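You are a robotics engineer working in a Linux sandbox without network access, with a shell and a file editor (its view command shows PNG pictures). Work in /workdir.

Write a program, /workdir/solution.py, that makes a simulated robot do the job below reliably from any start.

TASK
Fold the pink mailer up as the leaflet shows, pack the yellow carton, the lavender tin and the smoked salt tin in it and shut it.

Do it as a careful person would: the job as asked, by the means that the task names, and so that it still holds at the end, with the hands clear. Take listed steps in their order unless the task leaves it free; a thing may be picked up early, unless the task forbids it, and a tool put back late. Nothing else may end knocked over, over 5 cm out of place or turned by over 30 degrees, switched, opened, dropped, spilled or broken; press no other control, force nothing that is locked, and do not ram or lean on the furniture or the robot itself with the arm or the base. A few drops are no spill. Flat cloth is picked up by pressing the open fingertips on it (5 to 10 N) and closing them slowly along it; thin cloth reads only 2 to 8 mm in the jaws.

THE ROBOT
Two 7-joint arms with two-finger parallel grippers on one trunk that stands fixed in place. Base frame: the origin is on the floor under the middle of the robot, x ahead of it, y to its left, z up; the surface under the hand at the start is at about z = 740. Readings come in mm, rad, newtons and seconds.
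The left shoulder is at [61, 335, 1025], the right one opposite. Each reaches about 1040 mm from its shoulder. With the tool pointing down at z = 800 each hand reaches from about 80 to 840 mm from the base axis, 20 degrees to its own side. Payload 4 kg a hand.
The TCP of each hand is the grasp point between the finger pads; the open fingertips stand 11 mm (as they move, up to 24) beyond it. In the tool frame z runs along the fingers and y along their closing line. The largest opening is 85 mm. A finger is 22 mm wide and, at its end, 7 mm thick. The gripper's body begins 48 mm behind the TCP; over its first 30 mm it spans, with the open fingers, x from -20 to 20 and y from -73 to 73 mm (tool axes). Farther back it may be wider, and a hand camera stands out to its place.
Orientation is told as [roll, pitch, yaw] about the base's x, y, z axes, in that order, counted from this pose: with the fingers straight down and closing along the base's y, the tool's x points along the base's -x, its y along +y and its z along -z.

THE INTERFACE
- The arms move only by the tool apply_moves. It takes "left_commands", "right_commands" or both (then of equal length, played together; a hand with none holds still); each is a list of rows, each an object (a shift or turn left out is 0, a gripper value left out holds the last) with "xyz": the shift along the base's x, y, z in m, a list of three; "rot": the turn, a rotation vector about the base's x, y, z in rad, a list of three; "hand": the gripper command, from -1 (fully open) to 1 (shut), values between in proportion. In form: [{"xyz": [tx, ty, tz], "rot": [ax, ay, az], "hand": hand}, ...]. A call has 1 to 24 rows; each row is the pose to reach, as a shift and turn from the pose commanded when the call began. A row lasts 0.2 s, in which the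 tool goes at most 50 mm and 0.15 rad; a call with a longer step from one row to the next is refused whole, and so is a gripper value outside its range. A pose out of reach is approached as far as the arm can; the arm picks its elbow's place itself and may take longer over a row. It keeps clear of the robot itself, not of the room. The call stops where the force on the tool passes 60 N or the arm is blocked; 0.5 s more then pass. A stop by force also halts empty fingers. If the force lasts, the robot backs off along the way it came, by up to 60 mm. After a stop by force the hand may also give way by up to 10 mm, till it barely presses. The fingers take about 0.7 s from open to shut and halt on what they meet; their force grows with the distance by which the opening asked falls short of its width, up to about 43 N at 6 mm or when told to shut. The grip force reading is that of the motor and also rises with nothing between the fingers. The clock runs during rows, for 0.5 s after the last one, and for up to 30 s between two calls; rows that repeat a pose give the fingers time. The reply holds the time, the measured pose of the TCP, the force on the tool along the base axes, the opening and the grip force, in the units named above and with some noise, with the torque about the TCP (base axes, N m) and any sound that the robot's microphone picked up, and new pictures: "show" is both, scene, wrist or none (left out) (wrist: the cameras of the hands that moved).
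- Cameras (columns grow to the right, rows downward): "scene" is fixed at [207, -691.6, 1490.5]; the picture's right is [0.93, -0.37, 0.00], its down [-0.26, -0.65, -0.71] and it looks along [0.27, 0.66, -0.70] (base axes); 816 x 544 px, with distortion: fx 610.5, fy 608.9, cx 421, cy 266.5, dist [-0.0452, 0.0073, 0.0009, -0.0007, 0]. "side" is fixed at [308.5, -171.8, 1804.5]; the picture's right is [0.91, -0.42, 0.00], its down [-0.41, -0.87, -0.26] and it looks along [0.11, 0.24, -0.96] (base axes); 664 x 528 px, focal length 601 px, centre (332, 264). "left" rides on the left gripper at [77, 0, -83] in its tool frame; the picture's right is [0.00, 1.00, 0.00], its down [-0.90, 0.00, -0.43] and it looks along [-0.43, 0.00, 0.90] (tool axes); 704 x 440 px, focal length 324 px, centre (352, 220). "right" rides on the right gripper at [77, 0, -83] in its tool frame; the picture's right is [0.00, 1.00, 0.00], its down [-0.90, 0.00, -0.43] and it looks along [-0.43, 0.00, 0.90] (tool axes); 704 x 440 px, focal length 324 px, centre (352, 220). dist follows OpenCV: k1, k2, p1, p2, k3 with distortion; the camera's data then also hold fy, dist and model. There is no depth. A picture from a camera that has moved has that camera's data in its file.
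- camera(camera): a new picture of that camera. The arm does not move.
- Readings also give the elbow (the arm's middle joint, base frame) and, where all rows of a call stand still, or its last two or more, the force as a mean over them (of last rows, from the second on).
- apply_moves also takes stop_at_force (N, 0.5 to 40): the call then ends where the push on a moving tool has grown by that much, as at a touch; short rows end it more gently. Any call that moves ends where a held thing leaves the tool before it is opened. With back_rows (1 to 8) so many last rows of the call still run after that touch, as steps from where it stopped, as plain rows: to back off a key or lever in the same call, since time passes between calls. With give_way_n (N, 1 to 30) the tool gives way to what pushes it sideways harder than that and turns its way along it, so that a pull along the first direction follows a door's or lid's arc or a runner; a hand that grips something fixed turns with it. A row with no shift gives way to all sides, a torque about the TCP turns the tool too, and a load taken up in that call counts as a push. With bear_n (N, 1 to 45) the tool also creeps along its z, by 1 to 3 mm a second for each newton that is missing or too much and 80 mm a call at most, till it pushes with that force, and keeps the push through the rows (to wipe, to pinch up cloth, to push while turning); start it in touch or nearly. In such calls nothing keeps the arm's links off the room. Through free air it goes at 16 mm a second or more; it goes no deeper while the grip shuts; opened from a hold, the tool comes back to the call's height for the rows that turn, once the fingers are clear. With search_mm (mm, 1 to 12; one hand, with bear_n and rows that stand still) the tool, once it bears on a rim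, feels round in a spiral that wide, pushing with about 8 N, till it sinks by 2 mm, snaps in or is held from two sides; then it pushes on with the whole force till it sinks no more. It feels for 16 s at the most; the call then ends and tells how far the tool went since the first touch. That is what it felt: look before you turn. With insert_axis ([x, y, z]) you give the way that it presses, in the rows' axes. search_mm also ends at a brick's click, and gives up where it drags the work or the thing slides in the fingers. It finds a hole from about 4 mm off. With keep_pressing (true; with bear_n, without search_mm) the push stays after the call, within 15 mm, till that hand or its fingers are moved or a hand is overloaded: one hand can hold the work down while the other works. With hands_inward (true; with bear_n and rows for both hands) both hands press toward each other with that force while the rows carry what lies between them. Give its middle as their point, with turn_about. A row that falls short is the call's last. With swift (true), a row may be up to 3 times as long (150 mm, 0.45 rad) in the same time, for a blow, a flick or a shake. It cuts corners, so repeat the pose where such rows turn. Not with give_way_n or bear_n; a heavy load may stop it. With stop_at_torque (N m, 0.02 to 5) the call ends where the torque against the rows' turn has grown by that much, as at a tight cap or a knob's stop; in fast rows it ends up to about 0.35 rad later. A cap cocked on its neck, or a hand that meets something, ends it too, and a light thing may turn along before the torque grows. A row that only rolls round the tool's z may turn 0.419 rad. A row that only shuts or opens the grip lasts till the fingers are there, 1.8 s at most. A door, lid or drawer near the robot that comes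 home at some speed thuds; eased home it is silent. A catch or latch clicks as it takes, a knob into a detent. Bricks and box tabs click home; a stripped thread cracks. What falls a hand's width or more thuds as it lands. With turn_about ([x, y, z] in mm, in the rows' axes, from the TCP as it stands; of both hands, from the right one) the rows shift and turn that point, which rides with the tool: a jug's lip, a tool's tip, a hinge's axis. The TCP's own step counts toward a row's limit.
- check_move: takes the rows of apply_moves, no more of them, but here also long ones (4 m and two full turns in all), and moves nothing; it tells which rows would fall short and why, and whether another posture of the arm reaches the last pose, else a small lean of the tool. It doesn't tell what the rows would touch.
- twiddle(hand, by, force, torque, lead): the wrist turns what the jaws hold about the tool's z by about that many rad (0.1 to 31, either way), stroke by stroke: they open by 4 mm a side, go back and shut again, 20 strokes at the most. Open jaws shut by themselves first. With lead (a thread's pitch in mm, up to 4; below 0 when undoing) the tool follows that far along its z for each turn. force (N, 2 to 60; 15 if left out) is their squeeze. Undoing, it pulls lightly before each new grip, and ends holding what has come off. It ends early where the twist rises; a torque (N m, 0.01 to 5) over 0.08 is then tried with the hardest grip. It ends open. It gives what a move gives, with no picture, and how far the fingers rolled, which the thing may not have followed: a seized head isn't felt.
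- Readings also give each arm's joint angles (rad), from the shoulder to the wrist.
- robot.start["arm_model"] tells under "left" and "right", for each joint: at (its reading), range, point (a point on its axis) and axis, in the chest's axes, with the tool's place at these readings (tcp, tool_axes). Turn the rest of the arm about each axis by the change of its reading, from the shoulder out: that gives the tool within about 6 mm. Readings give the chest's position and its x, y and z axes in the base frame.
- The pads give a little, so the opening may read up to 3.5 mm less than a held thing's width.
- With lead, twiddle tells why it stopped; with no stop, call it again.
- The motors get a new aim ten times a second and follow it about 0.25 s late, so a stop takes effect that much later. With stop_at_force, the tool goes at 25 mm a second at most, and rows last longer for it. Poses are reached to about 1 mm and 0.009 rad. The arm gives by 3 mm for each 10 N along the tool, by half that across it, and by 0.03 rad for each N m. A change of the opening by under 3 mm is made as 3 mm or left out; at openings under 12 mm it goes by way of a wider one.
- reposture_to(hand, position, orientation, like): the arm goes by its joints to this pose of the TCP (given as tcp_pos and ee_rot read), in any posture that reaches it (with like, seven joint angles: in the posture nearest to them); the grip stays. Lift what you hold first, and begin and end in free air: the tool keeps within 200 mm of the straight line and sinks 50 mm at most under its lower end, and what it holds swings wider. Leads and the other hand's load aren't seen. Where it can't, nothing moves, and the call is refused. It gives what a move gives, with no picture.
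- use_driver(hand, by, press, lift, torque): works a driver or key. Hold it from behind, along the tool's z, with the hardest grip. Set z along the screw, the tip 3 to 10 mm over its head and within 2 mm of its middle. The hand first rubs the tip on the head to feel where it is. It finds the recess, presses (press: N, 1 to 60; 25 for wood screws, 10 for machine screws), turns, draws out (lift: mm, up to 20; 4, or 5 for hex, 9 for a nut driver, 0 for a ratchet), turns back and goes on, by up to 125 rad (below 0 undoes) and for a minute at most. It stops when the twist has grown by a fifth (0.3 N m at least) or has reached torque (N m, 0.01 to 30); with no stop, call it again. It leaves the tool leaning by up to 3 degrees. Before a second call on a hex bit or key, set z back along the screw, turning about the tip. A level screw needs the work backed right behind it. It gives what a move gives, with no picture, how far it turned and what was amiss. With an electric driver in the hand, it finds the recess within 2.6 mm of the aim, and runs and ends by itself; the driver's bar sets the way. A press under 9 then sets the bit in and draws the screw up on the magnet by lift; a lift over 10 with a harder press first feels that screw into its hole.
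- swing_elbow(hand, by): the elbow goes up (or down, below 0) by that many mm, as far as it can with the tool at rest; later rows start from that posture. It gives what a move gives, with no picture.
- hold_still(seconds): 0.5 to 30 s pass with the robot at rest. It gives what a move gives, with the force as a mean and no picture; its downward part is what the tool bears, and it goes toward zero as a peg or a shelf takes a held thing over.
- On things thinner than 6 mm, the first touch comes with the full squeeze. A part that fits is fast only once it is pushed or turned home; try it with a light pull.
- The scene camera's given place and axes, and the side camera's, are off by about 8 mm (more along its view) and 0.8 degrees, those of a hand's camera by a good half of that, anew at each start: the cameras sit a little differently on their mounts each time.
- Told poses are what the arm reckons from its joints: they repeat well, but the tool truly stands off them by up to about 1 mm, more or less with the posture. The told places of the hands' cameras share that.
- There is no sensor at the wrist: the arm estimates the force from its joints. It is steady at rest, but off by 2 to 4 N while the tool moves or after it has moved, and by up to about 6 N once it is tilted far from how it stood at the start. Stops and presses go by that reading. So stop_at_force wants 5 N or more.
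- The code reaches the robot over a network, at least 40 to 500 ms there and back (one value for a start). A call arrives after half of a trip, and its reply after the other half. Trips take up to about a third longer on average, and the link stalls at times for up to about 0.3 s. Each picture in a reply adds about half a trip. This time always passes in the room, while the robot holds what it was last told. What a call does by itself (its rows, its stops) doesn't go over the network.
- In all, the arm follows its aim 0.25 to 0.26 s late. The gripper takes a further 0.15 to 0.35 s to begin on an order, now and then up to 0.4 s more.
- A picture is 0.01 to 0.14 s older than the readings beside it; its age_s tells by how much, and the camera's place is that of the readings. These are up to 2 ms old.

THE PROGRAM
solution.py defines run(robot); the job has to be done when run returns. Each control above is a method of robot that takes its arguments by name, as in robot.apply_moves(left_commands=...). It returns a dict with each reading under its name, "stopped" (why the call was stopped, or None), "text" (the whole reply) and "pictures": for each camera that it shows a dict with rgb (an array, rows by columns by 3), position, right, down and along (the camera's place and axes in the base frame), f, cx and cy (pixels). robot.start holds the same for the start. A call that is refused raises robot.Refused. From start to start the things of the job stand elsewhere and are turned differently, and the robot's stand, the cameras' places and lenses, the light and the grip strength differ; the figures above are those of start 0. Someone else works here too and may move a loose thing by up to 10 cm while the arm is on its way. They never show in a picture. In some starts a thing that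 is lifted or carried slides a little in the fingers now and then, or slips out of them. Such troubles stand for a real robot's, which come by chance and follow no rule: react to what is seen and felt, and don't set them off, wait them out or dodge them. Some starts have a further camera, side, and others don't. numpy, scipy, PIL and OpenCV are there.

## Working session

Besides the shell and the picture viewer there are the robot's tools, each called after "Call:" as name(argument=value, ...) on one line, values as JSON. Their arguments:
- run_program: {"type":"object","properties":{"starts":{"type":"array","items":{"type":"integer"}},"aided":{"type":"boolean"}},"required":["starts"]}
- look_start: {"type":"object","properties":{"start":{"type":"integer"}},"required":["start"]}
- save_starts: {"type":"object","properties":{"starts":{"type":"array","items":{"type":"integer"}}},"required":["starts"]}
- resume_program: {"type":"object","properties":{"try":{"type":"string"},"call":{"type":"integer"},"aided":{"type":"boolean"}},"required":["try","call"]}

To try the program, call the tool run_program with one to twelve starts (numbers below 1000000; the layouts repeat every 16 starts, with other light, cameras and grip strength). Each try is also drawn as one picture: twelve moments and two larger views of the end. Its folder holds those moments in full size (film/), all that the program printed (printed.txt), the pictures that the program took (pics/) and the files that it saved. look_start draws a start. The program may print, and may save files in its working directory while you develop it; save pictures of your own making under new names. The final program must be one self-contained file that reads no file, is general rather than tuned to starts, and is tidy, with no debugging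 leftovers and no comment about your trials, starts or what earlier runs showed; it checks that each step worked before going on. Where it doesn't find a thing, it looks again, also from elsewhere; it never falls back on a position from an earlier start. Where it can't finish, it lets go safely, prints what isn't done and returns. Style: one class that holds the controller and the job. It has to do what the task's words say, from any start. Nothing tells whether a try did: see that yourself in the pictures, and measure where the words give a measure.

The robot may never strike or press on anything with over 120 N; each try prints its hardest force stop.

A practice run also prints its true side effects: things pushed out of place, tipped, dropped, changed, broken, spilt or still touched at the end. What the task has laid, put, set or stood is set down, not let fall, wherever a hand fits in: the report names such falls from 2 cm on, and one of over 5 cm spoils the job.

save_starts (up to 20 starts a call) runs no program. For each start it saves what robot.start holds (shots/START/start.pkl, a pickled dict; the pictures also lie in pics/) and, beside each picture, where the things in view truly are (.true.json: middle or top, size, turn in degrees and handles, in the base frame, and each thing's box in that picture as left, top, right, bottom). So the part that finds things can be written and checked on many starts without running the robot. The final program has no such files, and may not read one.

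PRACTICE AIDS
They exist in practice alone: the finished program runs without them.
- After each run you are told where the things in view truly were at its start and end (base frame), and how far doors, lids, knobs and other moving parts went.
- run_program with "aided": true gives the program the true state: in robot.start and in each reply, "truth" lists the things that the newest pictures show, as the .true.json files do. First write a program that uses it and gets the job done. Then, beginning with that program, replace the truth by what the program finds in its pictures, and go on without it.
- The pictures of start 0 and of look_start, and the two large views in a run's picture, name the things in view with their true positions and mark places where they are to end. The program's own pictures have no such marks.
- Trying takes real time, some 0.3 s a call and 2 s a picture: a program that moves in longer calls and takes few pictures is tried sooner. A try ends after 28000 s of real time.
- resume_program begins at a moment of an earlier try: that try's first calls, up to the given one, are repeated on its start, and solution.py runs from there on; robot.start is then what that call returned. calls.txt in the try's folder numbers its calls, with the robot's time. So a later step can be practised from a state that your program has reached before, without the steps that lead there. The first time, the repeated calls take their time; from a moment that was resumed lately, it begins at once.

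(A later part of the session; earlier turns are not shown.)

View /workdir/v/a.png

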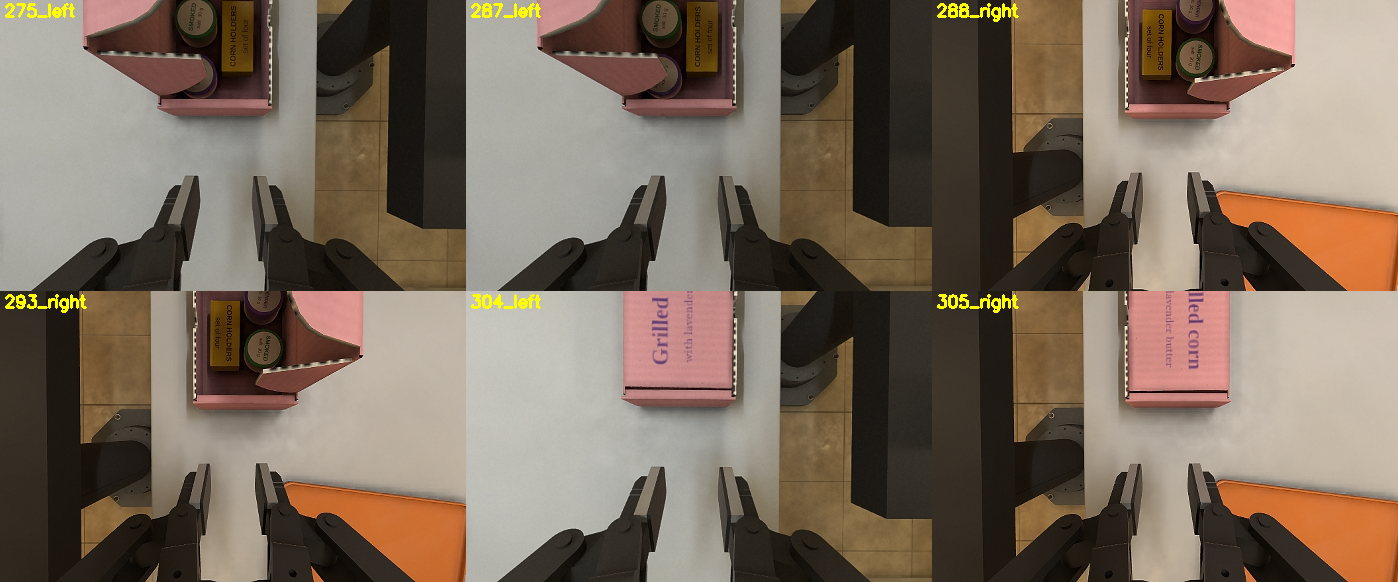

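Call:
run_program(starts=[700004,700005,700006,700007,700008,700009,700010,700011,700012,700013,700014,700015])

```text
start 700004: the program ran to its end; ended at 530 s after 269 calls; force stops 0; side effects: none; picture: runs/080_start700004/film.png
truly, at the start (base frame, mm): pink mailer middle [403.0, 202.0, 741.0], turned -20.0 degrees; yellow carton middle [501.0, -36.0, 755.0], turned -104.0 degrees; pink mailer inside top [404.0, 205.0, 743.0], turned -20.0 degrees; lavender tin middle [657.0, -74.0, 756.0], turned -104.0 degrees; smoked salt tin middle [579.0, -55.0, 756.0], turned -104.0 degrees; orange prep tray middle [577.0, -55.0, 745.0], turned -104.0 degrees; napkin middle [576.0, -334.0, 757.0], its own corners [[554.0, -335.0, 740.0], [509.0, -407.0, 741.0], [603.0, -336.0, 741.0], [611.0, -210.0, 743.0]], 23% lying open; pink mailer lid middle [461.0, 359.0, 741.0], turned to -0.0 degrees (shut 90.0, open 0.0); pink mailer right lid wing middle [554.0, 325.0, 741.0], turned to 0.0 degrees (shut 90.0, open 0.0); pink mailer back wall middle [432.0, 281.0, 741.0], turned to -0.0 degrees (shut 90.0, open 0.0); pink mailer tuck flap middle [488.0, 433.0, 741.0], turned to -0.0 degrees (shut 90.0, open 0.0); pink mailer right back ear middle [533.0, 242.0, 741.0], turned to 0.0 degrees (shut 90.0, open 0.0); pink mailer left lid wing middle [368.0, 393.0, 741.0], turned to 0.0 degrees (shut 90.0, open 0.0); pink mailer left back ear middle [329.0, 317.0, 741.0], turned to 0.0 degrees (shut 90.0, open 0.0); mailer leaflet middle [755.0, 308.0, 873.0], turned -99.0 degrees; pink mailer right front ear middle [476.0, 86.0, 741.0], turned to -0.0 degrees (shut 90.0, open 0.0)
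truly, at the end (base frame, mm): pink mailer middle [425.0, 231.0, 741.0], turned -90.0 degrees; yellow carton middle [401.0, 231.0, 754.0], turned -90.0 degrees; pink mailer inside top [429.0, 231.0, 743.0], turned -90.0 degrees; lavender tin middle [446.0, 278.0, 755.0], turned -100.0 degrees; smoked salt tin middle [447.0, 212.0, 755.0], turned -103.0 degrees; pink mailer left wall top middle [424.0, 316.0, 802.0], turned to 93.6 degrees (shut 90.0, open 0.0); pink mailer right wall top middle [425.0, 146.0, 803.0], turned to 90.3 degrees (shut 90.0, open 0.0); pink mailer left outer wall middle [424.0, 320.0, 772.0], turned to 89.6 degrees (shut 90.0, open 0.0); pink mailer right outer wall middle [425.0, 143.0, 772.0], turned to 89.5 degrees (shut 90.0, open 0.0); pink mailer left lid wing middle [425.0, 309.0, 778.0], turned to 89.0 degrees (shut 90.0, open 0.0); pink mailer right lid wing middle [426.0, 154.0, 778.0], turned to 89.0 degrees (shut 90.0, open 0.0); pink mailer left front ear middle [394.0, 316.0, 771.0], turned to 89.5 degrees (shut 90.0, open 0.0); pink mailer right front ear middle [395.0, 146.0, 771.0], turned to 89.5 degrees (shut 90.0, open 0.0); pink mailer left inner wall middle [424.0, 313.0, 772.0], turned to 85.7 degrees (shut 90.0, open 0.0); pink mailer right inner wall middle [425.0, 150.0, 773.0], turned to 89.1 degrees (shut 90.0, open 0.0); pink mailer left back ear middle [454.0, 316.0, 770.0], turned to 89.5 degrees (shut 90.0, open 0.0)
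truly, parts that move: pink mailer lid turns from 90 (shut) to 0 (open) degrees: -0 at the start, -3 to 91.3 on the way, 91.3 at the end; pink mailer right lid wing turns from 90 (shut) to 0 (open) degrees: 0 at the start, -0.3 to 164 on the way, 89 at the end; pink mailer back wall turns from 90 (shut) to 0 (open) degrees: -0 at the start, -0.1 to 163.7 on the way, 91.2 at the end; pink mailer tuck flap turns from 90 (shut) to 0 (open) degrees: -0 at the start, -0 to 124.3 on the way, 88.3 at the end; pink mailer right back ear turns from 90 (shut) to 0 (open) degrees: 0 at the start, -78.8 to 172 on the way, 89.5 at the end; pink mailer left lid wing turns from 90 (shut) to 0 (open) degrees: 0 at the start, 0 to 164.9 on the way, 89 at the end; pink mailer left back ear turns from 90 (shut) to 0 (open) degrees: 0 at the start, -78.8 to 159.2 on the way, 89.5 at the end; pink mailer right front ear turns from 90 (shut) to 0 (open) degrees: -0 at the start, -60.8 to 157.2 on the way, 89.5 at the end
The mailer is folded, packed and shut.

start 700005: the program ran to its end; ended at 571 s after 266 calls; force stops 0; side effects: none; picture: runs/080_start700005/film.png
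truly, at the start (base frame, mm): pink mailer middle [449.0, 219.0, 741.0], turned -42.0 degrees; yellow carton middle [498.0, -324.0, 755.0], turned 8.0 degrees; pink mailer inside top [452.0, 222.0, 743.0], turned -42.0 degrees; lavender tin middle [477.0, -166.0, 756.0], turned 8.0 degrees; smoked salt tin middle [488.0, -245.0, 756.0], turned 8.0 degrees; orange prep tray middle [488.0, -247.0, 745.0], turned 8.0 degrees; pink mailer front wall middle [394.0, 156.0, 741.0], turned to 0.0 degrees (shut 90.0, open 0.0); pink mailer right front ear middle [476.0, 85.0, 741.0], turned to -0.0 degrees (shut 90.0, open 0.0); pink mailer right outer wall middle [539.0, 141.0, 741.0], turned to -0.0 degrees (shut 90.0, open 0.0); pink mailer left front ear middle [313.0, 229.0, 741.0], turned to -0.0 degrees (shut 90.0, open 0.0); pink mailer back wall middle [506.0, 283.0, 741.0], turned to -0.0 degrees (shut 90.0, open 0.0); pink mailer right wall top middle [564.0, 118.0, 741.0], turned to 0.0 degrees (shut 90.0, open 0.0); pink mailer left outer wall middle [360.0, 298.0, 741.0], turned to -0.0 degrees (shut 90.0, open 0.0); pink mailer right back ear middle [586.0, 210.0, 741.0], turned to 0.0 degrees (shut 90.0, open 0.0); pink mailer right inner wall middle [589.0, 96.0, 741.0], turned to 0.0 degrees (shut 90.0, open 0.0); pink mailer left wall top middle [335.0, 321.0, 741.0], turned to 0.0 degrees (shut 90.0, open 0.0)
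truly, at the end (base frame, mm): pink mailer middle [422.0, 233.0, 741.0], turned -90.0 degrees; yellow carton middle [399.0, 236.0, 754.0], turned 90.0 degrees; pink mailer inside top [426.0, 233.0, 743.0], turned -90.0 degrees; lavender tin middle [443.0, 281.0, 755.0], turned 8.0 degrees; smoked salt tin middle [444.0, 216.0, 755.0], turned 8.0 degrees; pink mailer right wall top middle [422.0, 148.0, 803.0], turned to 90.1 degrees (shut 90.0, open 0.0); pink mailer left wall top middle [422.0, 319.0, 802.0], turned to 92.9 degrees (shut 90.0, open 0.0); pink mailer right outer wall middle [422.0, 145.0, 772.0], turned to 89.5 degrees (shut 90.0, open 0.0); pink mailer right lid wing middle [423.0, 156.0, 778.0], turned to 89.3 degrees (shut 90.0, open 0.0); pink mailer left outer wall middle [422.0, 322.0, 772.0], turned to 89.6 degrees (shut 90.0, open 0.0); pink mailer left lid wing middle [423.0, 311.0, 778.0], turned to 89.0 degrees (shut 90.0, open 0.0); pink mailer right front ear middle [392.0, 148.0, 771.0], turned to 89.5 degrees (shut 90.0, open 0.0); pink mailer right inner wall middle [422.0, 152.0, 773.0], turned to 89.3 degrees (shut 90.0, open 0.0); pink mailer left front ear middle [391.0, 318.0, 771.0], turned to 89.5 degrees (shut 90.0, open 0.0); pink mailer left inner wall middle [422.0, 315.0, 772.0], turned to 86.4 degrees (shut 90.0, open 0.0); pink mailer right back ear middle [452.0, 148.0, 770.0], turned to 89.5 degrees (shut 90.0, open 0.0)
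truly, parts that move: pink mailer front wall turns from 90 (shut) to 0 (open) degrees: 0 at the start, 0 to 159.3 on the way, 89.2 at the end; pink mailer right front ear turns from 90 (shut) to 0 (open) degrees: -0 at the start, -66.7 to 157.9 on the way, 89.5 at the end; pink mailer right outer wall turns from 90 (shut) to 0 (open) degrees: -0 at the start, -0 to 90.5 on the way, 89.5 at the end; pink mailer left front ear turns from 90 (shut) to 0 (open) degrees: -0 at the start, -66.7 to 157.3 on the way, 89.5 at the end; pink mailer back wall turns from 90 (shut) to 0 (open) degrees: -0 at the start, -0.1 to 163.6 on the way, 91.2 at the end; pink mailer right wall top turns from 90 (shut) to 0 (open) degrees: 0 at the start, -0.7 to 98.9 on the way, 90.1 at the end; pink mailer left outer wall turns from 90 (shut) to 0 (open) degrees: -0 at the start, -0 to 90.4 on the way, 89.6 at the end; pink mailer right back ear turns from 90 (shut) to 0 (open) degrees: 0 at the start, -78.8 to 169.3 on the way, 89.5 at the end
The mailer is folded, packed and shut.

start 700006: the program ran to its end; ended at 534 s after 270 calls; force stops 0; side effects: none; picture: runs/080_start700006/film.png
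truly, at the start (base frame, mm): pink mailer middle [464.0, 230.0, 741.0], turned -73.0 degrees; yellow carton middle [673.0, 49.0, 755.0], turned -174.0 degrees; pink mailer inside top [468.0, 231.0, 743.0], turned -73.0 degrees; lavender tin middle [690.0, -110.0, 756.0], turned -174.0 degrees; smoked salt tin middle [682.0, -30.0, 756.0], turned -174.0 degrees; pink mailer left back ear middle [512.0, 358.0, 741.0], turned to 0.0 degrees (shut 90.0, open 0.0); pink mailer left outer wall middle [429.0, 344.0, 741.0], turned to -0.0 degrees (shut 90.0, open 0.0); pink mailer left wall top middle [420.0, 376.0, 741.0], turned to 0.0 degrees (shut 90.0, open 0.0); pink mailer left inner wall middle [410.0, 408.0, 741.0], turned to 0.0 degrees (shut 90.0, open 0.0); pink mailer left lid wing middle [596.0, 373.0, 741.0], turned to 0.0 degrees (shut 90.0, open 0.0); pink mailer back wall middle [545.0, 254.0, 741.0], turned to -0.0 degrees (shut 90.0, open 0.0); pink mailer left front ear middle [353.0, 310.0, 741.0], turned to -0.0 degrees (shut 90.0, open 0.0); pink mailer lid middle [624.0, 278.0, 741.0], turned to -0.0 degrees (shut 90.0, open 0.0); pink mailer front wall middle [383.0, 205.0, 741.0], turned to 0.0 degrees (shut 90.0, open 0.0); pink mailer tuck flap middle [700.0, 301.0, 741.0], turned to -0.0 degrees (shut 90.0, open 0.0); pink mailer right back ear middle [575.0, 150.0, 741.0], turned to 0.0 degrees (shut 90.0, open 0.0)
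truly, at the end (base frame, mm): pink mailer middle [422.0, 260.0, 741.0], turned -89.0 degrees; yellow carton middle [399.0, 261.0, 754.0], turned -89.0 degrees; pink mailer inside top [426.0, 260.0, 743.0], turned -89.0 degrees; lavender tin middle [443.0, 306.0, 755.0], turned -170.0 degrees; smoked salt tin middle [445.0, 242.0, 755.0], turned -177.0 degrees; pink mailer left wall top middle [421.0, 345.0, 802.0], turned to 92.8 degrees (shut 90.0, open 0.0); pink mailer right wall top middle [424.0, 175.0, 802.0], turned to 90.6 degrees (shut 90.0, open 0.0); pink mailer left outer wall middle [421.0, 349.0, 772.0], turned to 89.6 degrees (shut 90.0, open 0.0); pink mailer left lid wing middle [422.0, 337.0, 778.0], turned to 89.0 degrees (shut 90.0, open 0.0); pink mailer right outer wall middle [424.0, 171.0, 772.0], turned to 89.5 degrees (shut 90.0, open 0.0); pink mailer right lid wing middle [425.0, 183.0, 778.0], turned to 89.0 degrees (shut 90.0, open 0.0); pink mailer left front ear middle [391.0, 345.0, 771.0], turned to 89.5 degrees (shut 90.0, open 0.0); pink mailer right front ear middle [393.0, 174.0, 771.0], turned to 89.5 degrees (shut 90.0, open 0.0); pink mailer left inner wall middle [421.0, 341.0, 772.0], turned to 86.6 degrees (shut 90.0, open 0.0); pink mailer right inner wall middle [424.0, 179.0, 772.0], turned to 88.8 degrees (shut 90.0, open 0.0); pink mailer left back ear middle [451.0, 346.0, 770.0], turned to 89.5 degrees (shut 90.0, open 0.0)
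truly, parts that move: pink mailer left back ear turns from 90 (shut) to 0 (open) degrees: 0 at the start, -78.8 to 159.6 on the way, 89.5 at the end; pink mailer left outer wall turns from 90 (shut) to 0 (open) degrees: -0 at the start, -0 to 90.4 on the way, 89.6 at the end; pink mailer left wall top turns from 90 (shut) to 0 (open) degrees: 0 at the start, -0.7 to 99.3 on the way, 92.8 at the end; pink mailer left inner wall turns from 90 (shut) to 0 (open) degrees: 0 at the start, 0 to 109.9 on the way, 86.6 at the end; pink mailer left lid wing turns from 90 (shut) to 0 (open) degrees: 0 at the start, 0 to 166.6 on the way, 89 at the end; pink mailer back wall turns from 90 (shut) to 0 (open) degrees: -0 at the start, -0.1 to 163.6 on the way, 91.2 at the end; pink mailer left front ear turns from 90 (shut) to 0 (open) degrees: -0 at the start, -66.5 to 158.2 on the way, 89.5 at the end; pink mailer lid turns from 90 (shut) to 0 (open) degrees: -0 at the start, -2.3 to 91.3 on the way, 91.3 at the end
The mailer is folded, packed and shut.

start 700007: the program ran to its end; ended at 517 s after 269 calls; force stops 0; side effects: none; picture: runs/080_start700007/film.png
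truly, at the start (base frame, mm): pink mailer middle [497.0, 164.0, 741.0], turned -91.0 degrees; yellow carton middle [622.0, -260.0, 755.0], turned -68.0 degrees; pink mailer inside top [501.0, 163.0, 743.0], turned -91.0 degrees; lavender tin middle [771.0, -200.0, 756.0], turned -68.0 degrees; smoked salt tin middle [697.0, -230.0, 756.0], turned -68.0 degrees; pink mailer back wall middle [582.0, 162.0, 741.0], turned to -0.0 degrees (shut 90.0, open 0.0); pink mailer right outer wall middle [495.0, 45.0, 741.0], turned to -0.0 degrees (shut 90.0, open 0.0); pink mailer right back ear middle [578.0, 53.0, 741.0], turned to 0.0 degrees (shut 90.0, open 0.0); pink mailer front wall middle [413.0, 165.0, 741.0], turned to 0.0 degrees (shut 90.0, open 0.0); pink mailer right wall top middle [494.0, 11.0, 741.0], turned to 0.0 degrees (shut 90.0, open 0.0); pink mailer right front ear middle [412.0, 57.0, 741.0], turned to -0.0 degrees (shut 90.0, open 0.0); pink mailer lid middle [665.0, 160.0, 741.0], turned to -0.0 degrees (shut 90.0, open 0.0); pink mailer left back ear middle [583.0, 270.0, 741.0], turned to 0.0 degrees (shut 90.0, open 0.0); pink mailer left outer wall middle [500.0, 282.0, 741.0], turned to -0.0 degrees (shut 90.0, open 0.0); pink mailer right lid wing middle [663.0, 61.0, 741.0], turned to 0.0 degrees (shut 90.0, open 0.0); pink mailer right inner wall middle [493.0, -23.0, 741.0], turned to 0.0 degrees (shut 90.0, open 0.0)
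truly, at the end (base frame, mm): pink mailer middle [458.0, 230.0, 741.0], turned -90.0 degrees; yellow carton middle [434.0, 229.0, 754.0], turned 90.0 degrees; pink mailer inside top [462.0, 230.0, 743.0], turned -90.0 degrees; lavender tin middle [477.0, 275.0, 755.0], turned -67.0 degrees; smoked salt tin middle [479.0, 210.0, 755.0], turned -68.0 degrees; pink mailer left wall top middle [457.0, 315.0, 802.0], turned to 92.8 degrees (shut 90.0, open 0.0); pink mailer right wall top middle [458.0, 144.0, 803.0], turned to 90.4 degrees (shut 90.0, open 0.0); pink mailer left outer wall middle [457.0, 318.0, 772.0], turned to 89.6 degrees (shut 90.0, open 0.0); pink mailer right outer wall middle [458.0, 141.0, 772.0], turned to 89.5 degrees (shut 90.0, open 0.0); pink mailer left lid wing middle [458.0, 307.0, 778.0], turned to 89.0 degrees (shut 90.0, open 0.0); pink mailer right lid wing middle [459.0, 152.0, 778.0], turned to 89.0 degrees (shut 90.0, open 0.0); pink mailer left front ear middle [427.0, 314.0, 771.0], turned to 89.5 degrees (shut 90.0, open 0.0); pink mailer left inner wall middle [457.0, 311.0, 772.0], turned to 86.5 degrees (shut 90.0, open 0.0); pink mailer right inner wall middle [458.0, 148.0, 772.0], turned to 89.0 degrees (shut 90.0, open 0.0); pink mailer left back ear middle [487.0, 315.0, 770.0], turned to 89.5 degrees (shut 90.0, open 0.0); pink mailer lid middle [458.0, 230.0, 800.0], turned to 91.3 degrees (shut 90.0, open 0.0)
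truly, parts that move: pink mailer back wall turns from 90 (shut) to 0 (open) degrees: -0 at the start, -0 to 163.7 on the way, 91.2 at the end; pink mailer right outer wall turns from 90 (shut) to 0 (open) degrees: -0 at the start, -0 to 90.5 on the way, 89.5 at the end; pink mailer right back ear turns from 90 (shut) to 0 (open) degrees: 0 at the start, -78.8 to 160.7 on the way, 89.5 at the end; pink mailer front wall turns from 90 (shut) to 0 (open) degrees: 0 at the start, 0 to 159.9 on the way, 89.2 at the end; pink mailer right wall top turns from 90 (shut) to 0 (open) degrees: 0 at the start, -0.6 to 99.1 on the way, 90.4 at the end; pink mailer right front ear turns from 90 (shut) to 0 (open) degrees: -0 at the start, -69 to 154.8 on the way, 89.5 at the end; pink mailer lid turns from 90 (shut) to 0 (open) degrees: -0 at the start, -2.2 to 91.3 on the way, 91.3 at the end; pink mailer left back ear turns from 90 (shut) to 0 (open) degrees: 0 at the start, -78.8 to 159.6 on the way, 89.5 at the end
The mailer is folded, packed and shut.

start 700008: the program ran to its end; ended at 583 s after 266 calls; force stops 0; side effects: none; picture: runs/080_start700008/film.png
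truly, at the start (base frame, mm): pink mailer middle [339.0, 149.0, 741.0], turned -75.0 degrees; yellow carton middle [306.0, -183.0, 755.0], turned -163.0 degrees; pink mailer inside top [343.0, 150.0, 743.0], turned -75.0 degrees; lavender tin middle [354.0, -336.0, 756.0], turned -163.0 degrees; smoked salt tin middle [330.0, -260.0, 756.0], turned -163.0 degrees; orange prep tray middle [330.0, -258.0, 745.0], turned -163.0 degrees; pink mailer back wall middle [421.0, 172.0, 741.0], turned to -0.0 degrees (shut 90.0, open 0.0); pink mailer right back ear middle [448.0, 66.0, 741.0], turned to 0.0 degrees (shut 90.0, open 0.0); pink mailer lid middle [500.0, 193.0, 741.0], turned to -0.0 degrees (shut 90.0, open 0.0); pink mailer right lid wing middle [527.0, 97.0, 741.0], turned to 0.0 degrees (shut 90.0, open 0.0); pink mailer right outer wall middle [370.0, 35.0, 741.0], turned to -0.0 degrees (shut 90.0, open 0.0); pink mailer right wall top middle [379.0, 2.0, 741.0], turned to 0.0 degrees (shut 90.0, open 0.0); pink mailer left back ear middle [391.0, 276.0, 741.0], turned to 0.0 degrees (shut 90.0, open 0.0); pink mailer tuck flap middle [577.0, 214.0, 741.0], turned to -0.0 degrees (shut 90.0, open 0.0); pink mailer left lid wing middle [475.0, 289.0, 741.0], turned to 0.0 degrees (shut 90.0, open 0.0); napkin middle [576.0, -484.0, 757.0], its own corners [[554.0, -485.0, 740.0], [509.0, -557.0, 741.0], [603.0, -486.0, 741.0], [611.0, -360.0, 743.0]], 23% lying open
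truly, at the end (base frame, mm): pink mailer middle [425.0, 232.0, 741.0], turned -90.0 degrees; yellow carton middle [401.0, 232.0, 754.0], turned -91.0 degrees; pink mailer inside top [429.0, 232.0, 743.0], turned -90.0 degrees; lavender tin middle [447.0, 278.0, 755.0], turned -82.0 degrees; smoked salt tin middle [448.0, 212.0, 755.0], turned -93.0 degrees; pink mailer left wall top middle [425.0, 317.0, 802.0], turned to 92.8 degrees (shut 90.0, open 0.0); pink mailer right wall top middle [425.0, 147.0, 803.0], turned to 90.2 degrees (shut 90.0, open 0.0); pink mailer left outer wall middle [425.0, 320.0, 772.0], turned to 89.6 degrees (shut 90.0, open 0.0); pink mailer right outer wall middle [425.0, 143.0, 772.0], turned to 89.5 degrees (shut 90.0, open 0.0); pink mailer left lid wing middle [426.0, 309.0, 778.0], turned to 89.0 degrees (shut 90.0, open 0.0); pink mailer right lid wing middle [426.0, 154.0, 778.0], turned to 89.0 degrees (shut 90.0, open 0.0); pink mailer left front ear middle [395.0, 317.0, 771.0], turned to 89.5 degrees (shut 90.0, open 0.0); pink mailer right front ear middle [395.0, 147.0, 771.0], turned to 89.5 degrees (shut 90.0, open 0.0); pink mailer left inner wall middle [425.0, 313.0, 772.0], turned to 86.5 degrees (shut 90.0, open 0.0); pink mailer right inner wall middle [425.0, 150.0, 773.0], turned to 89.1 degrees (shut 90.0, open 0.0); pink mailer left back ear middle [455.0, 317.0, 770.0], turned to 89.5 degrees (shut 90.0, open 0.0)
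truly, parts that move: pink mailer back wall turns from 90 (shut) to 0 (open) degrees: -0 at the start, -0.1 to 163.7 on the way, 91.2 at the end; pink mailer right back ear turns from 90 (shut) to 0 (open) degrees: 0 at the start, -78.8 to 159.7 on the way, 89.5 at the end; pink mailer lid turns from 90 (shut) to 0 (open) degrees: -0 at the start, -2.7 to 91.3 on the way, 91.3 at the end; pink mailer right lid wing turns from 90 (shut) to 0 (open) degrees: 0 at the start, -0.1 to 163.1 on the way, 89 at the end; pink mailer right outer wall turns from 90 (shut) to 0 (open) degrees: -0 at the start, -0 to 90.5 on the way, 89.5 at the end; pink mailer right wall top turns from 90 (shut) to 0 (open) degrees: 0 at the start, -0.6 to 99.3 on the way, 90.2 at the end; pink mailer left back ear turns from 90 (shut) to 0 (open) degrees: 0 at the start, -78.8 to 158.5 on the way, 89.5 at the end; pink mailer tuck flap turns from 90 (shut) to 0 (open) degrees: -0 at the start, -0 to 124.2 on the way, 88.3 at the end
The mailer is folded, packed and shut.

start 700009: the program ran to its end; ended at 558 s after 276 calls; force stops 0; side effects: none; picture: runs/080_start700009/film.png
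truly, at the start (base frame, mm): pink mailer middle [312.0, 215.0, 741.0], turned -99.0 degrees; yellow carton middle [390.0, -310.0, 755.0], turned 2.0 degrees; pink mailer inside top [316.0, 214.0, 743.0], turned -99.0 degrees; lavender tin middle [384.0, -150.0, 756.0], turned 2.0 degrees; smoked salt tin middle [387.0, -230.0, 756.0], turned 2.0 degrees; pink mailer left lid wing middle [493.0, 288.0, 741.0], turned to 0.0 degrees (shut 90.0, open 0.0); pink mailer tuck flap middle [556.0, 178.0, 741.0], turned to -0.0 degrees (shut 90.0, open 0.0); pink mailer lid middle [477.0, 190.0, 741.0], turned to -0.0 degrees (shut 90.0, open 0.0); mailer leaflet middle [749.0, 141.0, 873.0], turned -94.0 degrees; pink mailer left back ear middle [410.0, 310.0, 741.0], turned to 0.0 degrees (shut 90.0, open 0.0); orange prep tray middle [387.0, -232.0, 745.0], turned 2.0 degrees; pink mailer back wall middle [396.0, 202.0, 741.0], turned to -0.0 degrees (shut 90.0, open 0.0); pink mailer right lid wing middle [463.0, 91.0, 741.0], turned to 0.0 degrees (shut 90.0, open 0.0); pink mailer left outer wall middle [330.0, 333.0, 741.0], turned to -0.0 degrees (shut 90.0, open 0.0); pink mailer left wall top middle [335.0, 366.0, 741.0], turned to 0.0 degrees (shut 90.0, open 0.0); pink mailer left inner wall middle [340.0, 399.0, 741.0], turned to 0.0 degrees (shut 90.0, open 0.0)
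truly, at the end (base frame, mm): pink mailer middle [423.0, 228.0, 741.0], turned -89.0 degrees; yellow carton middle [397.0, 226.0, 754.0], turned 90.0 degrees; pink mailer inside top [427.0, 228.0, 743.0], turned -89.0 degrees; lavender tin middle [446.0, 273.0, 755.0], turned 8.0 degrees; smoked salt tin middle [444.0, 207.0, 755.0], turned 60.0 degrees; pink mailer right wall top middle [424.0, 142.0, 803.0], turned to 89.9 degrees (shut 90.0, open 0.0); pink mailer left wall top middle [422.0, 313.0, 802.0], turned to 92.8 degrees (shut 90.0, open 0.0); pink mailer right outer wall middle [424.0, 139.0, 772.0], turned to 89.5 degrees (shut 90.0, open 0.0); pink mailer left outer wall middle [422.0, 316.0, 772.0], turned to 89.6 degrees (shut 90.0, open 0.0); pink mailer left lid wing middle [423.0, 305.0, 778.0], turned to 89.0 degrees (shut 90.0, open 0.0); pink mailer right lid wing middle [425.0, 150.0, 778.0], turned to 89.0 degrees (shut 90.0, open 0.0); pink mailer left inner wall middle [422.0, 309.0, 772.0], turned to 86.5 degrees (shut 90.0, open 0.0); pink mailer lid middle [423.0, 228.0, 800.0], turned to 91.3 degrees (shut 90.0, open 0.0); pink mailer front wall middle [369.0, 227.0, 772.0], turned to 89.2 degrees (shut 90.0, open 0.0); pink mailer tuck flap middle [372.0, 227.0, 771.0], turned to 88.3 degrees (shut 90.0, open 0.0); pink mailer back wall middle [476.0, 228.0, 772.0], turned to 91.2 degrees (shut 90.0, open 0.0)
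truly, parts that move: pink mailer left lid wing turns from 90 (shut) to 0 (open) degrees: 0 at the start, 0 to 164.2 on the way, 89 at the end; pink mailer tuck flap turns from 90 (shut) to 0 (open) degrees: -0 at the start, -0 to 125.4 on the way, 88.3 at the end; pink mailer lid turns from 90 (shut) to 0 (open) degrees: -0 at the start, -1.6 to 91.3 on the way, 91.3 at the end; pink mailer left back ear turns from 90 (shut) to 0 (open) degrees: 0 at the start, -78.8 to 157.5 on the way, 89.5 at the end; pink mailer back wall turns from 90 (shut) to 0 (open) degrees: -0 at the start, -0.1 to 163.9 on the way, 91.2 at the end; pink mailer right lid wing turns from 90 (shut) to 0 (open) degrees: 0 at the start, -0.3 to 164.9 on the way, 89 at the end; pink mailer left outer wall turns from 90 (shut) to 0 (open) degrees: -0 at the start, -0.1 to 90.4 on the way, 89.6 at the end; pink mailer left wall top turns from 90 (shut) to 0 (open) degrees: 0 at the start, -0.7 to 99.1 on the way, 92.8 at the end
The mailer is folded, packed and shut.

start 700010: the program ran to its end; ended at 577 s after 268 calls; force stops 0; side effects: none; picture: runs/080_start700010/film.png
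truly, at the start (base frame, mm): pink mailer middle [455.0, 150.0, 741.0], turned -110.0 degrees; yellow carton middle [416.0, -212.0, 755.0], turned -107.0 degrees; pink mailer inside top [459.0, 149.0, 743.0], turned -110.0 degrees; lavender tin middle [569.0, -259.0, 756.0], turned -107.0 degrees; smoked salt tin middle [493.0, -235.0, 756.0], turned -107.0 degrees; orange prep tray middle [491.0, -235.0, 745.0], turned -107.0 degrees; pink mailer right outer wall middle [413.0, 39.0, 741.0], turned to -0.0 degrees (shut 90.0, open 0.0); pink mailer back wall middle [534.0, 121.0, 741.0], turned to -0.0 degrees (shut 90.0, open 0.0); pink mailer front wall middle [376.0, 179.0, 741.0], turned to 0.0 degrees (shut 90.0, open 0.0); pink mailer right back ear middle [495.0, 19.0, 741.0], turned to 0.0 degrees (shut 90.0, open 0.0); pink mailer right front ear middle [339.0, 77.0, 741.0], turned to -0.0 degrees (shut 90.0, open 0.0); pink mailer right wall top middle [402.0, 7.0, 741.0], turned to 0.0 degrees (shut 90.0, open 0.0); pink mailer right inner wall middle [390.0, -24.0, 741.0], turned to 0.0 degrees (shut 90.0, open 0.0); pink mailer left outer wall middle [496.0, 262.0, 741.0], turned to -0.0 degrees (shut 90.0, open 0.0); pink mailer left back ear middle [570.0, 223.0, 741.0], turned to 0.0 degrees (shut 90.0, open 0.0); pink mailer lid middle [612.0, 92.0, 741.0], turned to -0.0 degrees (shut 90.0, open 0.0)
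truly, at the end (base frame, mm): pink mailer middle [427.0, 230.0, 741.0], turned -90.0 degrees; yellow carton middle [402.0, 230.0, 754.0], turned -90.0 degrees; pink mailer inside top [431.0, 230.0, 743.0], turned -90.0 degrees; lavender tin middle [449.0, 275.0, 755.0], turned -108.0 degrees; smoked salt tin middle [449.0, 209.0, 755.0], turned -108.0 degrees; pink mailer right wall top middle [427.0, 145.0, 803.0], turned to 89.9 degrees (shut 90.0, open 0.0); pink mailer left wall top middle [427.0, 315.0, 802.0], turned to 92.7 degrees (shut 90.0, open 0.0); pink mailer right outer wall middle [427.0, 141.0, 772.0], turned to 89.5 degrees (shut 90.0, open 0.0); pink mailer right lid wing middle [428.0, 152.0, 778.0], turned to 89.0 degrees (shut 90.0, open 0.0); pink mailer left outer wall middle [427.0, 318.0, 772.0], turned to 89.6 degrees (shut 90.0, open 0.0); pink mailer left lid wing middle [428.0, 307.0, 778.0], turned to 89.0 degrees (shut 90.0, open 0.0); pink mailer right front ear middle [396.0, 145.0, 771.0], turned to 89.5 degrees (shut 90.0, open 0.0); pink mailer left front ear middle [397.0, 315.0, 771.0], turned to 89.5 degrees (shut 90.0, open 0.0); pink mailer left inner wall middle [427.0, 311.0, 772.0], turned to 86.7 degrees (shut 90.0, open 0.0); pink mailer right back ear middle [456.0, 145.0, 770.0], turned to 89.5 degrees (shut 90.0, open 0.0); pink mailer left back ear middle [457.0, 315.0, 770.0], turned to 89.5 degrees (shut 90.0, open 0.0)
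truly, parts that move: pink mailer right outer wall turns from 90 (shut) to 0 (open) degrees: -0 at the start, -0 to 90.5 on the way, 89.5 at the end; pink mailer back wall turns from 90 (shut) to 0 (open) degrees: -0 at the start, -0 to 163.7 on the way, 91.2 at the end; pink mailer front wall turns from 90 (shut) to 0 (open) degrees: 0 at the start, 0 to 157.9 on the way, 89.2 at the end; pink mailer right back ear turns from 90 (shut) to 0 (open) degrees: 0 at the start, -78.8 to 172 on the way, 89.5 at the end; pink mailer right front ear turns from 90 (shut) to 0 (open) degrees: -0 at the start, -62.1 to 158 on the way, 89.5 at the end; pink mailer right wall top turns from 90 (shut) to 0 (open) degrees: 0 at the start, -0.6 to 98.9 on the way, 89.9 at the end; pink mailer right inner wall turns from 90 (shut) to 0 (open) degrees: 0 at the start, 0 to 111.1 on the way, 89.5 at the end; pink mailer left outer wall turns from 90 (shut) to 0 (open) degrees: -0 at the start, -0 to 90.4 on the way, 89.6 at the end
The mailer is folded, packed and shut.

start 700011: the program ran to its end; ended at 545 s after 266 calls; force stops 0; side effects: none; picture: runs/080_start700011/film.png
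truly, at the start (base frame, mm): pink mailer middle [399.0, 276.0, 741.0], turned -90.0 degrees; yellow carton middle [667.0, -112.0, 755.0], turned 92.0 degrees; pink mailer inside top [403.0, 276.0, 743.0], turned -90.0 degrees; lavender tin middle [507.0, -118.0, 756.0], turned 92.0 degrees; smoked salt tin middle [587.0, -115.0, 756.0], turned 92.0 degrees; orange prep tray middle [589.0, -115.0, 745.0], turned 92.0 degrees; pink mailer left back ear middle [481.0, 386.0, 741.0], turned to 0.0 degrees (shut 90.0, open 0.0); pink mailer left lid wing middle [566.0, 377.0, 741.0], turned to 0.0 degrees (shut 90.0, open 0.0); pink mailer left outer wall middle [398.0, 395.0, 741.0], turned to -0.0 degrees (shut 90.0, open 0.0); pink mailer back wall middle [484.0, 277.0, 741.0], turned to -0.0 degrees (shut 90.0, open 0.0); pink mailer left wall top middle [398.0, 429.0, 741.0], turned to 0.0 degrees (shut 90.0, open 0.0); pink mailer lid middle [567.0, 278.0, 741.0], turned to -0.0 degrees (shut 90.0, open 0.0); pink mailer left inner wall middle [398.0, 463.0, 741.0], turned to 0.0 degrees (shut 90.0, open 0.0); pink mailer tuck flap middle [646.0, 278.0, 741.0], turned to -0.0 degrees (shut 90.0, open 0.0); pink mailer left front ear middle [315.0, 384.0, 741.0], turned to -0.0 degrees (shut 90.0, open 0.0); mailer leaflet middle [785.0, 327.0, 873.0], turned -78.0 degrees
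truly, at the end (base frame, mm): pink mailer middle [423.0, 231.0, 741.0], turned -90.0 degrees; pink mailer inside top [427.0, 231.0, 743.0], turned -90.0 degrees; lavender tin middle [445.0, 276.0, 755.0], turned 92.0 degrees; smoked salt tin middle [446.0, 211.0, 755.0], turned 92.0 degrees; pink mailer right wall top middle [424.0, 146.0, 802.0], turned to 90.6 degrees (shut 90.0, open 0.0); pink mailer left wall top middle [423.0, 316.0, 802.0], turned to 93.0 degrees (shut 90.0, open 0.0); pink mailer right outer wall middle [424.0, 142.0, 772.0], turned to 89.5 degrees (shut 90.0, open 0.0); pink mailer left outer wall middle [423.0, 319.0, 772.0], turned to 89.6 degrees (shut 90.0, open 0.0); pink mailer right lid wing middle [425.0, 153.0, 778.0], turned to 89.0 degrees (shut 90.0, open 0.0); pink mailer left lid wing middle [424.0, 308.0, 778.0], turned to 89.6 degrees (shut 90.0, open 0.0); pink mailer right front ear middle [393.0, 146.0, 771.0], turned to 89.5 degrees (shut 90.0, open 0.0); pink mailer left front ear middle [392.0, 316.0, 771.0], turned to 89.5 degrees (shut 90.0, open 0.0); pink mailer right inner wall middle [424.0, 149.0, 772.0], turned to 88.8 degrees (shut 90.0, open 0.0); pink mailer left inner wall middle [423.0, 312.0, 772.0], turned to 86.4 degrees (shut 90.0, open 0.0); pink mailer left back ear middle [453.0, 316.0, 770.0], turned to 89.5 degrees (shut 90.0, open 0.0); pink mailer right back ear middle [453.0, 146.0, 770.0], turned to 89.5 degrees (shut 90.0, open 0.0)
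truly, parts that move: pink mailer left back ear turns from 90 (shut) to 0 (open) degrees: 0 at the start, -78.8 to 156 on the way, 89.5 at the end; pink mailer left lid wing turns from 90 (shut) to 0 (open) degrees: 0 at the start, 0 to 167.8 on the way, 89.6 at the end; pink mailer left outer wall turns from 90 (shut) to 0 (open) degrees: -0 at the start, -0 to 90.4 on the way, 89.6 at the end; pink mailer back wall turns from 90 (shut) to 0 (open) degrees: -0 at the start, -0.1 to 163.7 on the way, 91.2 at the end; pink mailer left wall top turns from 90 (shut) to 0 (open) degrees: 0 at the start, -0.7 to 99.2 on the way, 93 at the end; pink mailer lid turns from 90 (shut) to 0 (open) degrees: -0 at the start, -1.9 to 91.4 on the way, 91.3 at the end; pink mailer left inner wall turns from 90 (shut) to 0 (open) degrees: 0 at the start, 0 to 109.1 on the way, 86.4 at the end; pink mailer tuck flap turns from 90 (shut) to 0 (open) degrees: -0 at the start, -0 to 124.7 on the way, 88.2 at the end
The mailer is folded, packed and shut.

start 700012: the program ran to its end; ended at 509 s after 270 calls; force stops 0; side effects: none; picture: runs/080_start700012/film.png
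truly, at the start (base frame, mm): pink mailer middle [383.0, 133.0, 741.0], turned -62.0 degrees; yellow carton middle [497.0, -393.0, 755.0], turned 28.0 degrees; pink mailer inside top [386.0, 135.0, 743.0], turned -62.0 degrees; lavender tin middle [421.0, -253.0, 756.0], turned 28.0 degrees; smoked salt tin middle [459.0, -323.0, 756.0], turned 28.0 degrees; orange prep tray middle [460.0, -325.0, 745.0], turned 28.0 degrees; pink mailer right front ear middle [361.0, -2.0, 741.0], turned to -0.0 degrees (shut 90.0, open 0.0); pink mailer right outer wall middle [439.0, 28.0, 741.0], turned to -0.0 degrees (shut 90.0, open 0.0); pink mailer right wall top middle [455.0, -2.0, 741.0], turned to 0.0 degrees (shut 90.0, open 0.0); pink mailer front wall middle [309.0, 93.0, 741.0], turned to 0.0 degrees (shut 90.0, open 0.0); pink mailer right inner wall middle [471.0, -31.0, 741.0], turned to 0.0 degrees (shut 90.0, open 0.0); pink mailer right back ear middle [508.0, 77.0, 741.0], turned to 0.0 degrees (shut 90.0, open 0.0); pink mailer back wall middle [457.0, 173.0, 741.0], turned to -0.0 degrees (shut 90.0, open 0.0); napkin middle [626.0, -534.0, 757.0], its own corners [[604.0, -535.0, 740.0], [559.0, -607.0, 741.0], [653.0, -536.0, 741.0], [661.0, -410.0, 743.0]], 23% lying open; pink mailer left front ear middle [258.0, 189.0, 741.0], turned to -0.0 degrees (shut 90.0, open 0.0); pink mailer left outer wall middle [326.0, 237.0, 741.0], turned to -0.0 degrees (shut 90.0, open 0.0)
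truly, at the end (base frame, mm): pink mailer middle [424.0, 230.0, 741.0], turned -90.0 degrees; yellow carton middle [398.0, 230.0, 754.0], turned 89.0 degrees; pink mailer inside top [428.0, 230.0, 743.0], turned -90.0 degrees; lavender tin middle [444.0, 275.0, 755.0], turned 79.0 degrees; smoked salt tin middle [444.0, 211.0, 755.0], turned 27.0 degrees; pink mailer right wall top middle [424.0, 145.0, 803.0], turned to 90.4 degrees (shut 90.0, open 0.0); pink mailer left wall top middle [425.0, 316.0, 802.0], turned to 93.0 degrees (shut 90.0, open 0.0); pink mailer right outer wall middle [424.0, 142.0, 772.0], turned to 89.5 degrees (shut 90.0, open 0.0); pink mailer left outer wall middle [425.0, 319.0, 772.0], turned to 89.6 degrees (shut 90.0, open 0.0); pink mailer left lid wing middle [426.0, 308.0, 778.0], turned to 89.0 degrees (shut 90.0, open 0.0); pink mailer right lid wing middle [425.0, 153.0, 778.0], turned to 89.0 degrees (shut 90.0, open 0.0); pink mailer left front ear middle [394.0, 316.0, 771.0], turned to 89.5 degrees (shut 90.0, open 0.0); pink mailer right front ear middle [393.0, 145.0, 771.0], turned to 89.5 degrees (shut 90.0, open 0.0); pink mailer right inner wall middle [424.0, 149.0, 772.0], turned to 88.9 degrees (shut 90.0, open 0.0); pink mailer left inner wall middle [425.0, 312.0, 772.0], turned to 86.3 degrees (shut 90.0, open 0.0); pink mailer right back ear middle [453.0, 145.0, 770.0], turned to 89.5 degrees (shut 90.0, open 0.0)
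truly, parts that move: pink mailer right front ear turns from 90 (shut) to 0 (open) degrees: -0 at the start, -67.7 to 159.1 on the way, 89.5 at the end; pink mailer right outer wall turns from 90 (shut) to 0 (open) degrees: -0 at the start, -0 to 90.5 on the way, 89.5 at the end; pink mailer right wall top turns from 90 (shut) to 0 (open) degrees: 0 at the start, -0.6 to 98.8 on the way, 90.4 at the end; pink mailer front wall turns from 90 (shut) to 0 (open) degrees: 0 at the start, 0 to 159.6 on the way, 89.2 at the end; pink mailer right inner wall turns from 90 (shut) to 0 (open) degrees: 0 at the start, 0 to 109.4 on the way, 88.9 at the end; pink mailer right back ear turns from 90 (shut) to 0 (open) degrees: 0 at the start, -78.8 to 168.3 on the way, 89.5 at the end; pink mailer back wall turns from 90 (shut) to 0 (open) degrees: -0 at the start, -0.1 to 163.7 on the way, 91.2 at the end; pink mailer left front ear turns from 90 (shut) to 0 (open) degrees: -0 at the start, -67.7 to 157.9 on the way, 89.5 at the end
The mailer is folded, packed and shut.

start 700013: the program ran to its end; ended at 519 s after 266 calls; force stops 0; side effects: none; picture: runs/080_start700013/film.png
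truly, at the start (base frame, mm): pink mailer middle [426.0, 306.0, 741.0], turned -57.0 degrees; yellow carton middle [515.0, -32.0, 755.0], turned -97.0 degrees; pink mailer inside top [429.0, 308.0, 743.0], turned -57.0 degrees; lavender tin middle [674.0, -53.0, 756.0], turned -97.0 degrees; smoked salt tin middle [595.0, -42.0, 756.0], turned -97.0 degrees; pink mailer back wall middle [497.0, 352.0, 741.0], turned to -0.0 degrees (shut 90.0, open 0.0); pink mailer lid middle [566.0, 397.0, 741.0], turned to -0.0 degrees (shut 90.0, open 0.0); pink mailer left back ear middle [436.0, 442.0, 741.0], turned to 0.0 degrees (shut 90.0, open 0.0); pink mailer left lid wing middle [513.0, 480.0, 741.0], turned to 0.0 degrees (shut 90.0, open 0.0); pink mailer right back ear middle [555.0, 260.0, 741.0], turned to 0.0 degrees (shut 90.0, open 0.0); pink mailer right lid wing middle [621.0, 313.0, 741.0], turned to 0.0 degrees (shut 90.0, open 0.0); pink mailer tuck flap middle [633.0, 440.0, 741.0], turned to -0.0 degrees (shut 90.0, open 0.0); pink mailer left outer wall middle [361.0, 406.0, 741.0], turned to -0.0 degrees (shut 90.0, open 0.0); orange prep tray middle [593.0, -42.0, 745.0], turned -97.0 degrees; pink mailer right outer wall middle [490.0, 206.0, 741.0], turned to -0.0 degrees (shut 90.0, open 0.0); pink mailer left wall top middle [343.0, 434.0, 741.0], turned to 0.0 degrees (shut 90.0, open 0.0)
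truly, at the end (base frame, mm): pink mailer middle [424.0, 232.0, 741.0], turned -90.0 degrees; yellow carton middle [399.0, 232.0, 754.0], turned -90.0 degrees; pink mailer inside top [428.0, 232.0, 743.0], turned -90.0 degrees; lavender tin middle [447.0, 278.0, 755.0], turned -99.0 degrees; smoked salt tin middle [446.0, 214.0, 755.0], turned -98.0 degrees; pink mailer right wall top middle [425.0, 147.0, 803.0], turned to 89.7 degrees (shut 90.0, open 0.0); pink mailer left wall top middle [424.0, 317.0, 802.0], turned to 93.4 degrees (shut 90.0, open 0.0); pink mailer right outer wall middle [425.0, 143.0, 772.0], turned to 89.5 degrees (shut 90.0, open 0.0); pink mailer left outer wall middle [424.0, 320.0, 772.0], turned to 89.6 degrees (shut 90.0, open 0.0); pink mailer right lid wing middle [426.0, 155.0, 778.0], turned to 89.0 degrees (shut 90.0, open 0.0); pink mailer left lid wing middle [425.0, 309.0, 778.0], turned to 89.0 degrees (shut 90.0, open 0.0); pink mailer right front ear middle [394.0, 147.0, 771.0], turned to 89.5 degrees (shut 90.0, open 0.0); pink mailer left front ear middle [393.0, 317.0, 771.0], turned to 89.5 degrees (shut 90.0, open 0.0); pink mailer right inner wall middle [425.0, 151.0, 773.0], turned to 89.6 degrees (shut 90.0, open 0.0); pink mailer left inner wall middle [424.0, 313.0, 772.0], turned to 85.9 degrees (shut 90.0, open 0.0); pink mailer right back ear middle [454.0, 147.0, 770.0], turned to 89.5 degrees (shut 90.0, open 0.0)
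truly, parts that move: pink mailer back wall turns from 90 (shut) to 0 (open) degrees: -0 at the start, -0.1 to 163.7 on the way, 91.2 at the end; pink mailer lid turns from 90 (shut) to 0 (open) degrees: -0 at the start, -2.3 to 91.3 on the way, 91.3 at the end; pink mailer left back ear turns from 90 (shut) to 0 (open) degrees: 0 at the start, -78.8 to 159.1 on the way, 89.5 at the end; pink mailer left lid wing turns from 90 (shut) to 0 (open) degrees: 0 at the start, 0 to 164.6 on the way, 89 at the end; pink mailer right back ear turns from 90 (shut) to 0 (open) degrees: 0 at the start, -78.8 to 172 on the way, 89.5 at the end; pink mailer right lid wing turns from 90 (shut) to 0 (open) degrees: 0 at the start, -0.7 to 165.6 on the way, 89 at the end; pink mailer tuck flap turns from 90 (shut) to 0 (open) degrees: -0 at the start, -0 to 124.9 on the way, 88.3 at the end; pink mailer left outer wall turns from 90 (shut) to 0 (open) degrees: -0 at the start, -0 to 90.4 on the way, 89.6 at the end
The mailer is folded, packed and shut.

start 700014: the program ran to its end; ended at 537 s after 269 calls; force stops 0; side effects: none; picture: runs/080_start700014/film.png
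truly, at the start (base frame, mm): pink mailer middle [465.0, 306.0, 741.0], turned -155.0 degrees; yellow carton middle [426.0, -188.0, 755.0], turned -18.0 degrees; pink mailer inside top [466.0, 302.0, 743.0], turned -155.0 degrees; lavender tin middle [476.0, -36.0, 756.0], turned -18.0 degrees; smoked salt tin middle [451.0, -112.0, 756.0], turned -18.0 degrees; pink mailer left front ear middle [527.0, 427.0, 741.0], turned to -0.0 degrees (shut 90.0, open 0.0); pink mailer left outer wall middle [572.0, 356.0, 741.0], turned to -0.0 degrees (shut 90.0, open 0.0); pink mailer left wall top middle [603.0, 371.0, 741.0], turned to 0.0 degrees (shut 90.0, open 0.0); pink mailer left inner wall middle [633.0, 385.0, 741.0], turned to 0.0 degrees (shut 90.0, open 0.0); pink mailer front wall middle [429.0, 382.0, 741.0], turned to 0.0 degrees (shut 90.0, open 0.0); pink mailer left back ear middle [598.0, 277.0, 741.0], turned to 0.0 degrees (shut 90.0, open 0.0); pink mailer back wall middle [501.0, 229.0, 741.0], turned to -0.0 degrees (shut 90.0, open 0.0); orange prep tray middle [450.0, -114.0, 745.0], turned -18.0 degrees; pink mailer right front ear middle [331.0, 334.0, 741.0], turned to -0.0 degrees (shut 90.0, open 0.0); pink mailer left lid wing middle [626.0, 196.0, 741.0], turned to 0.0 degrees (shut 90.0, open 0.0); pink mailer right outer wall middle [357.0, 255.0, 741.0], turned to -0.0 degrees (shut 90.0, open 0.0)
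truly, at the end (base frame, mm): pink mailer middle [424.0, 232.0, 741.0], turned -90.0 degrees; yellow carton middle [398.0, 232.0, 754.0], turned 90.0 degrees; pink mailer inside top [428.0, 232.0, 743.0], turned -90.0 degrees; lavender tin middle [446.0, 278.0, 755.0], turned -20.0 degrees; smoked salt tin middle [446.0, 214.0, 755.0], turned -19.0 degrees; pink mailer right wall top middle [424.0, 147.0, 803.0], turned to 90.1 degrees (shut 90.0, open 0.0); pink mailer left wall top middle [424.0, 318.0, 802.0], turned to 92.7 degrees (shut 90.0, open 0.0); pink mailer right outer wall middle [424.0, 144.0, 772.0], turned to 89.5 degrees (shut 90.0, open 0.0); pink mailer left outer wall middle [424.0, 321.0, 772.0], turned to 89.6 degrees (shut 90.0, open 0.0); pink mailer right lid wing middle [425.0, 155.0, 778.0], turned to 89.0 degrees (shut 90.0, open 0.0); pink mailer left lid wing middle [425.0, 310.0, 778.0], turned to 89.0 degrees (shut 90.0, open 0.0); pink mailer right front ear middle [393.0, 147.0, 771.0], turned to 89.5 degrees (shut 90.0, open 0.0); pink mailer left front ear middle [393.0, 317.0, 771.0], turned to 89.5 degrees (shut 90.0, open 0.0); pink mailer right inner wall middle [424.0, 151.0, 773.0], turned to 89.2 degrees (shut 90.0, open 0.0); pink mailer left inner wall middle [424.0, 314.0, 772.0], turned to 86.6 degrees (shut 90.0, open 0.0); pink mailer right back ear middle [453.0, 147.0, 770.0], turned to 89.5 degrees (shut 90.0, open 0.0)
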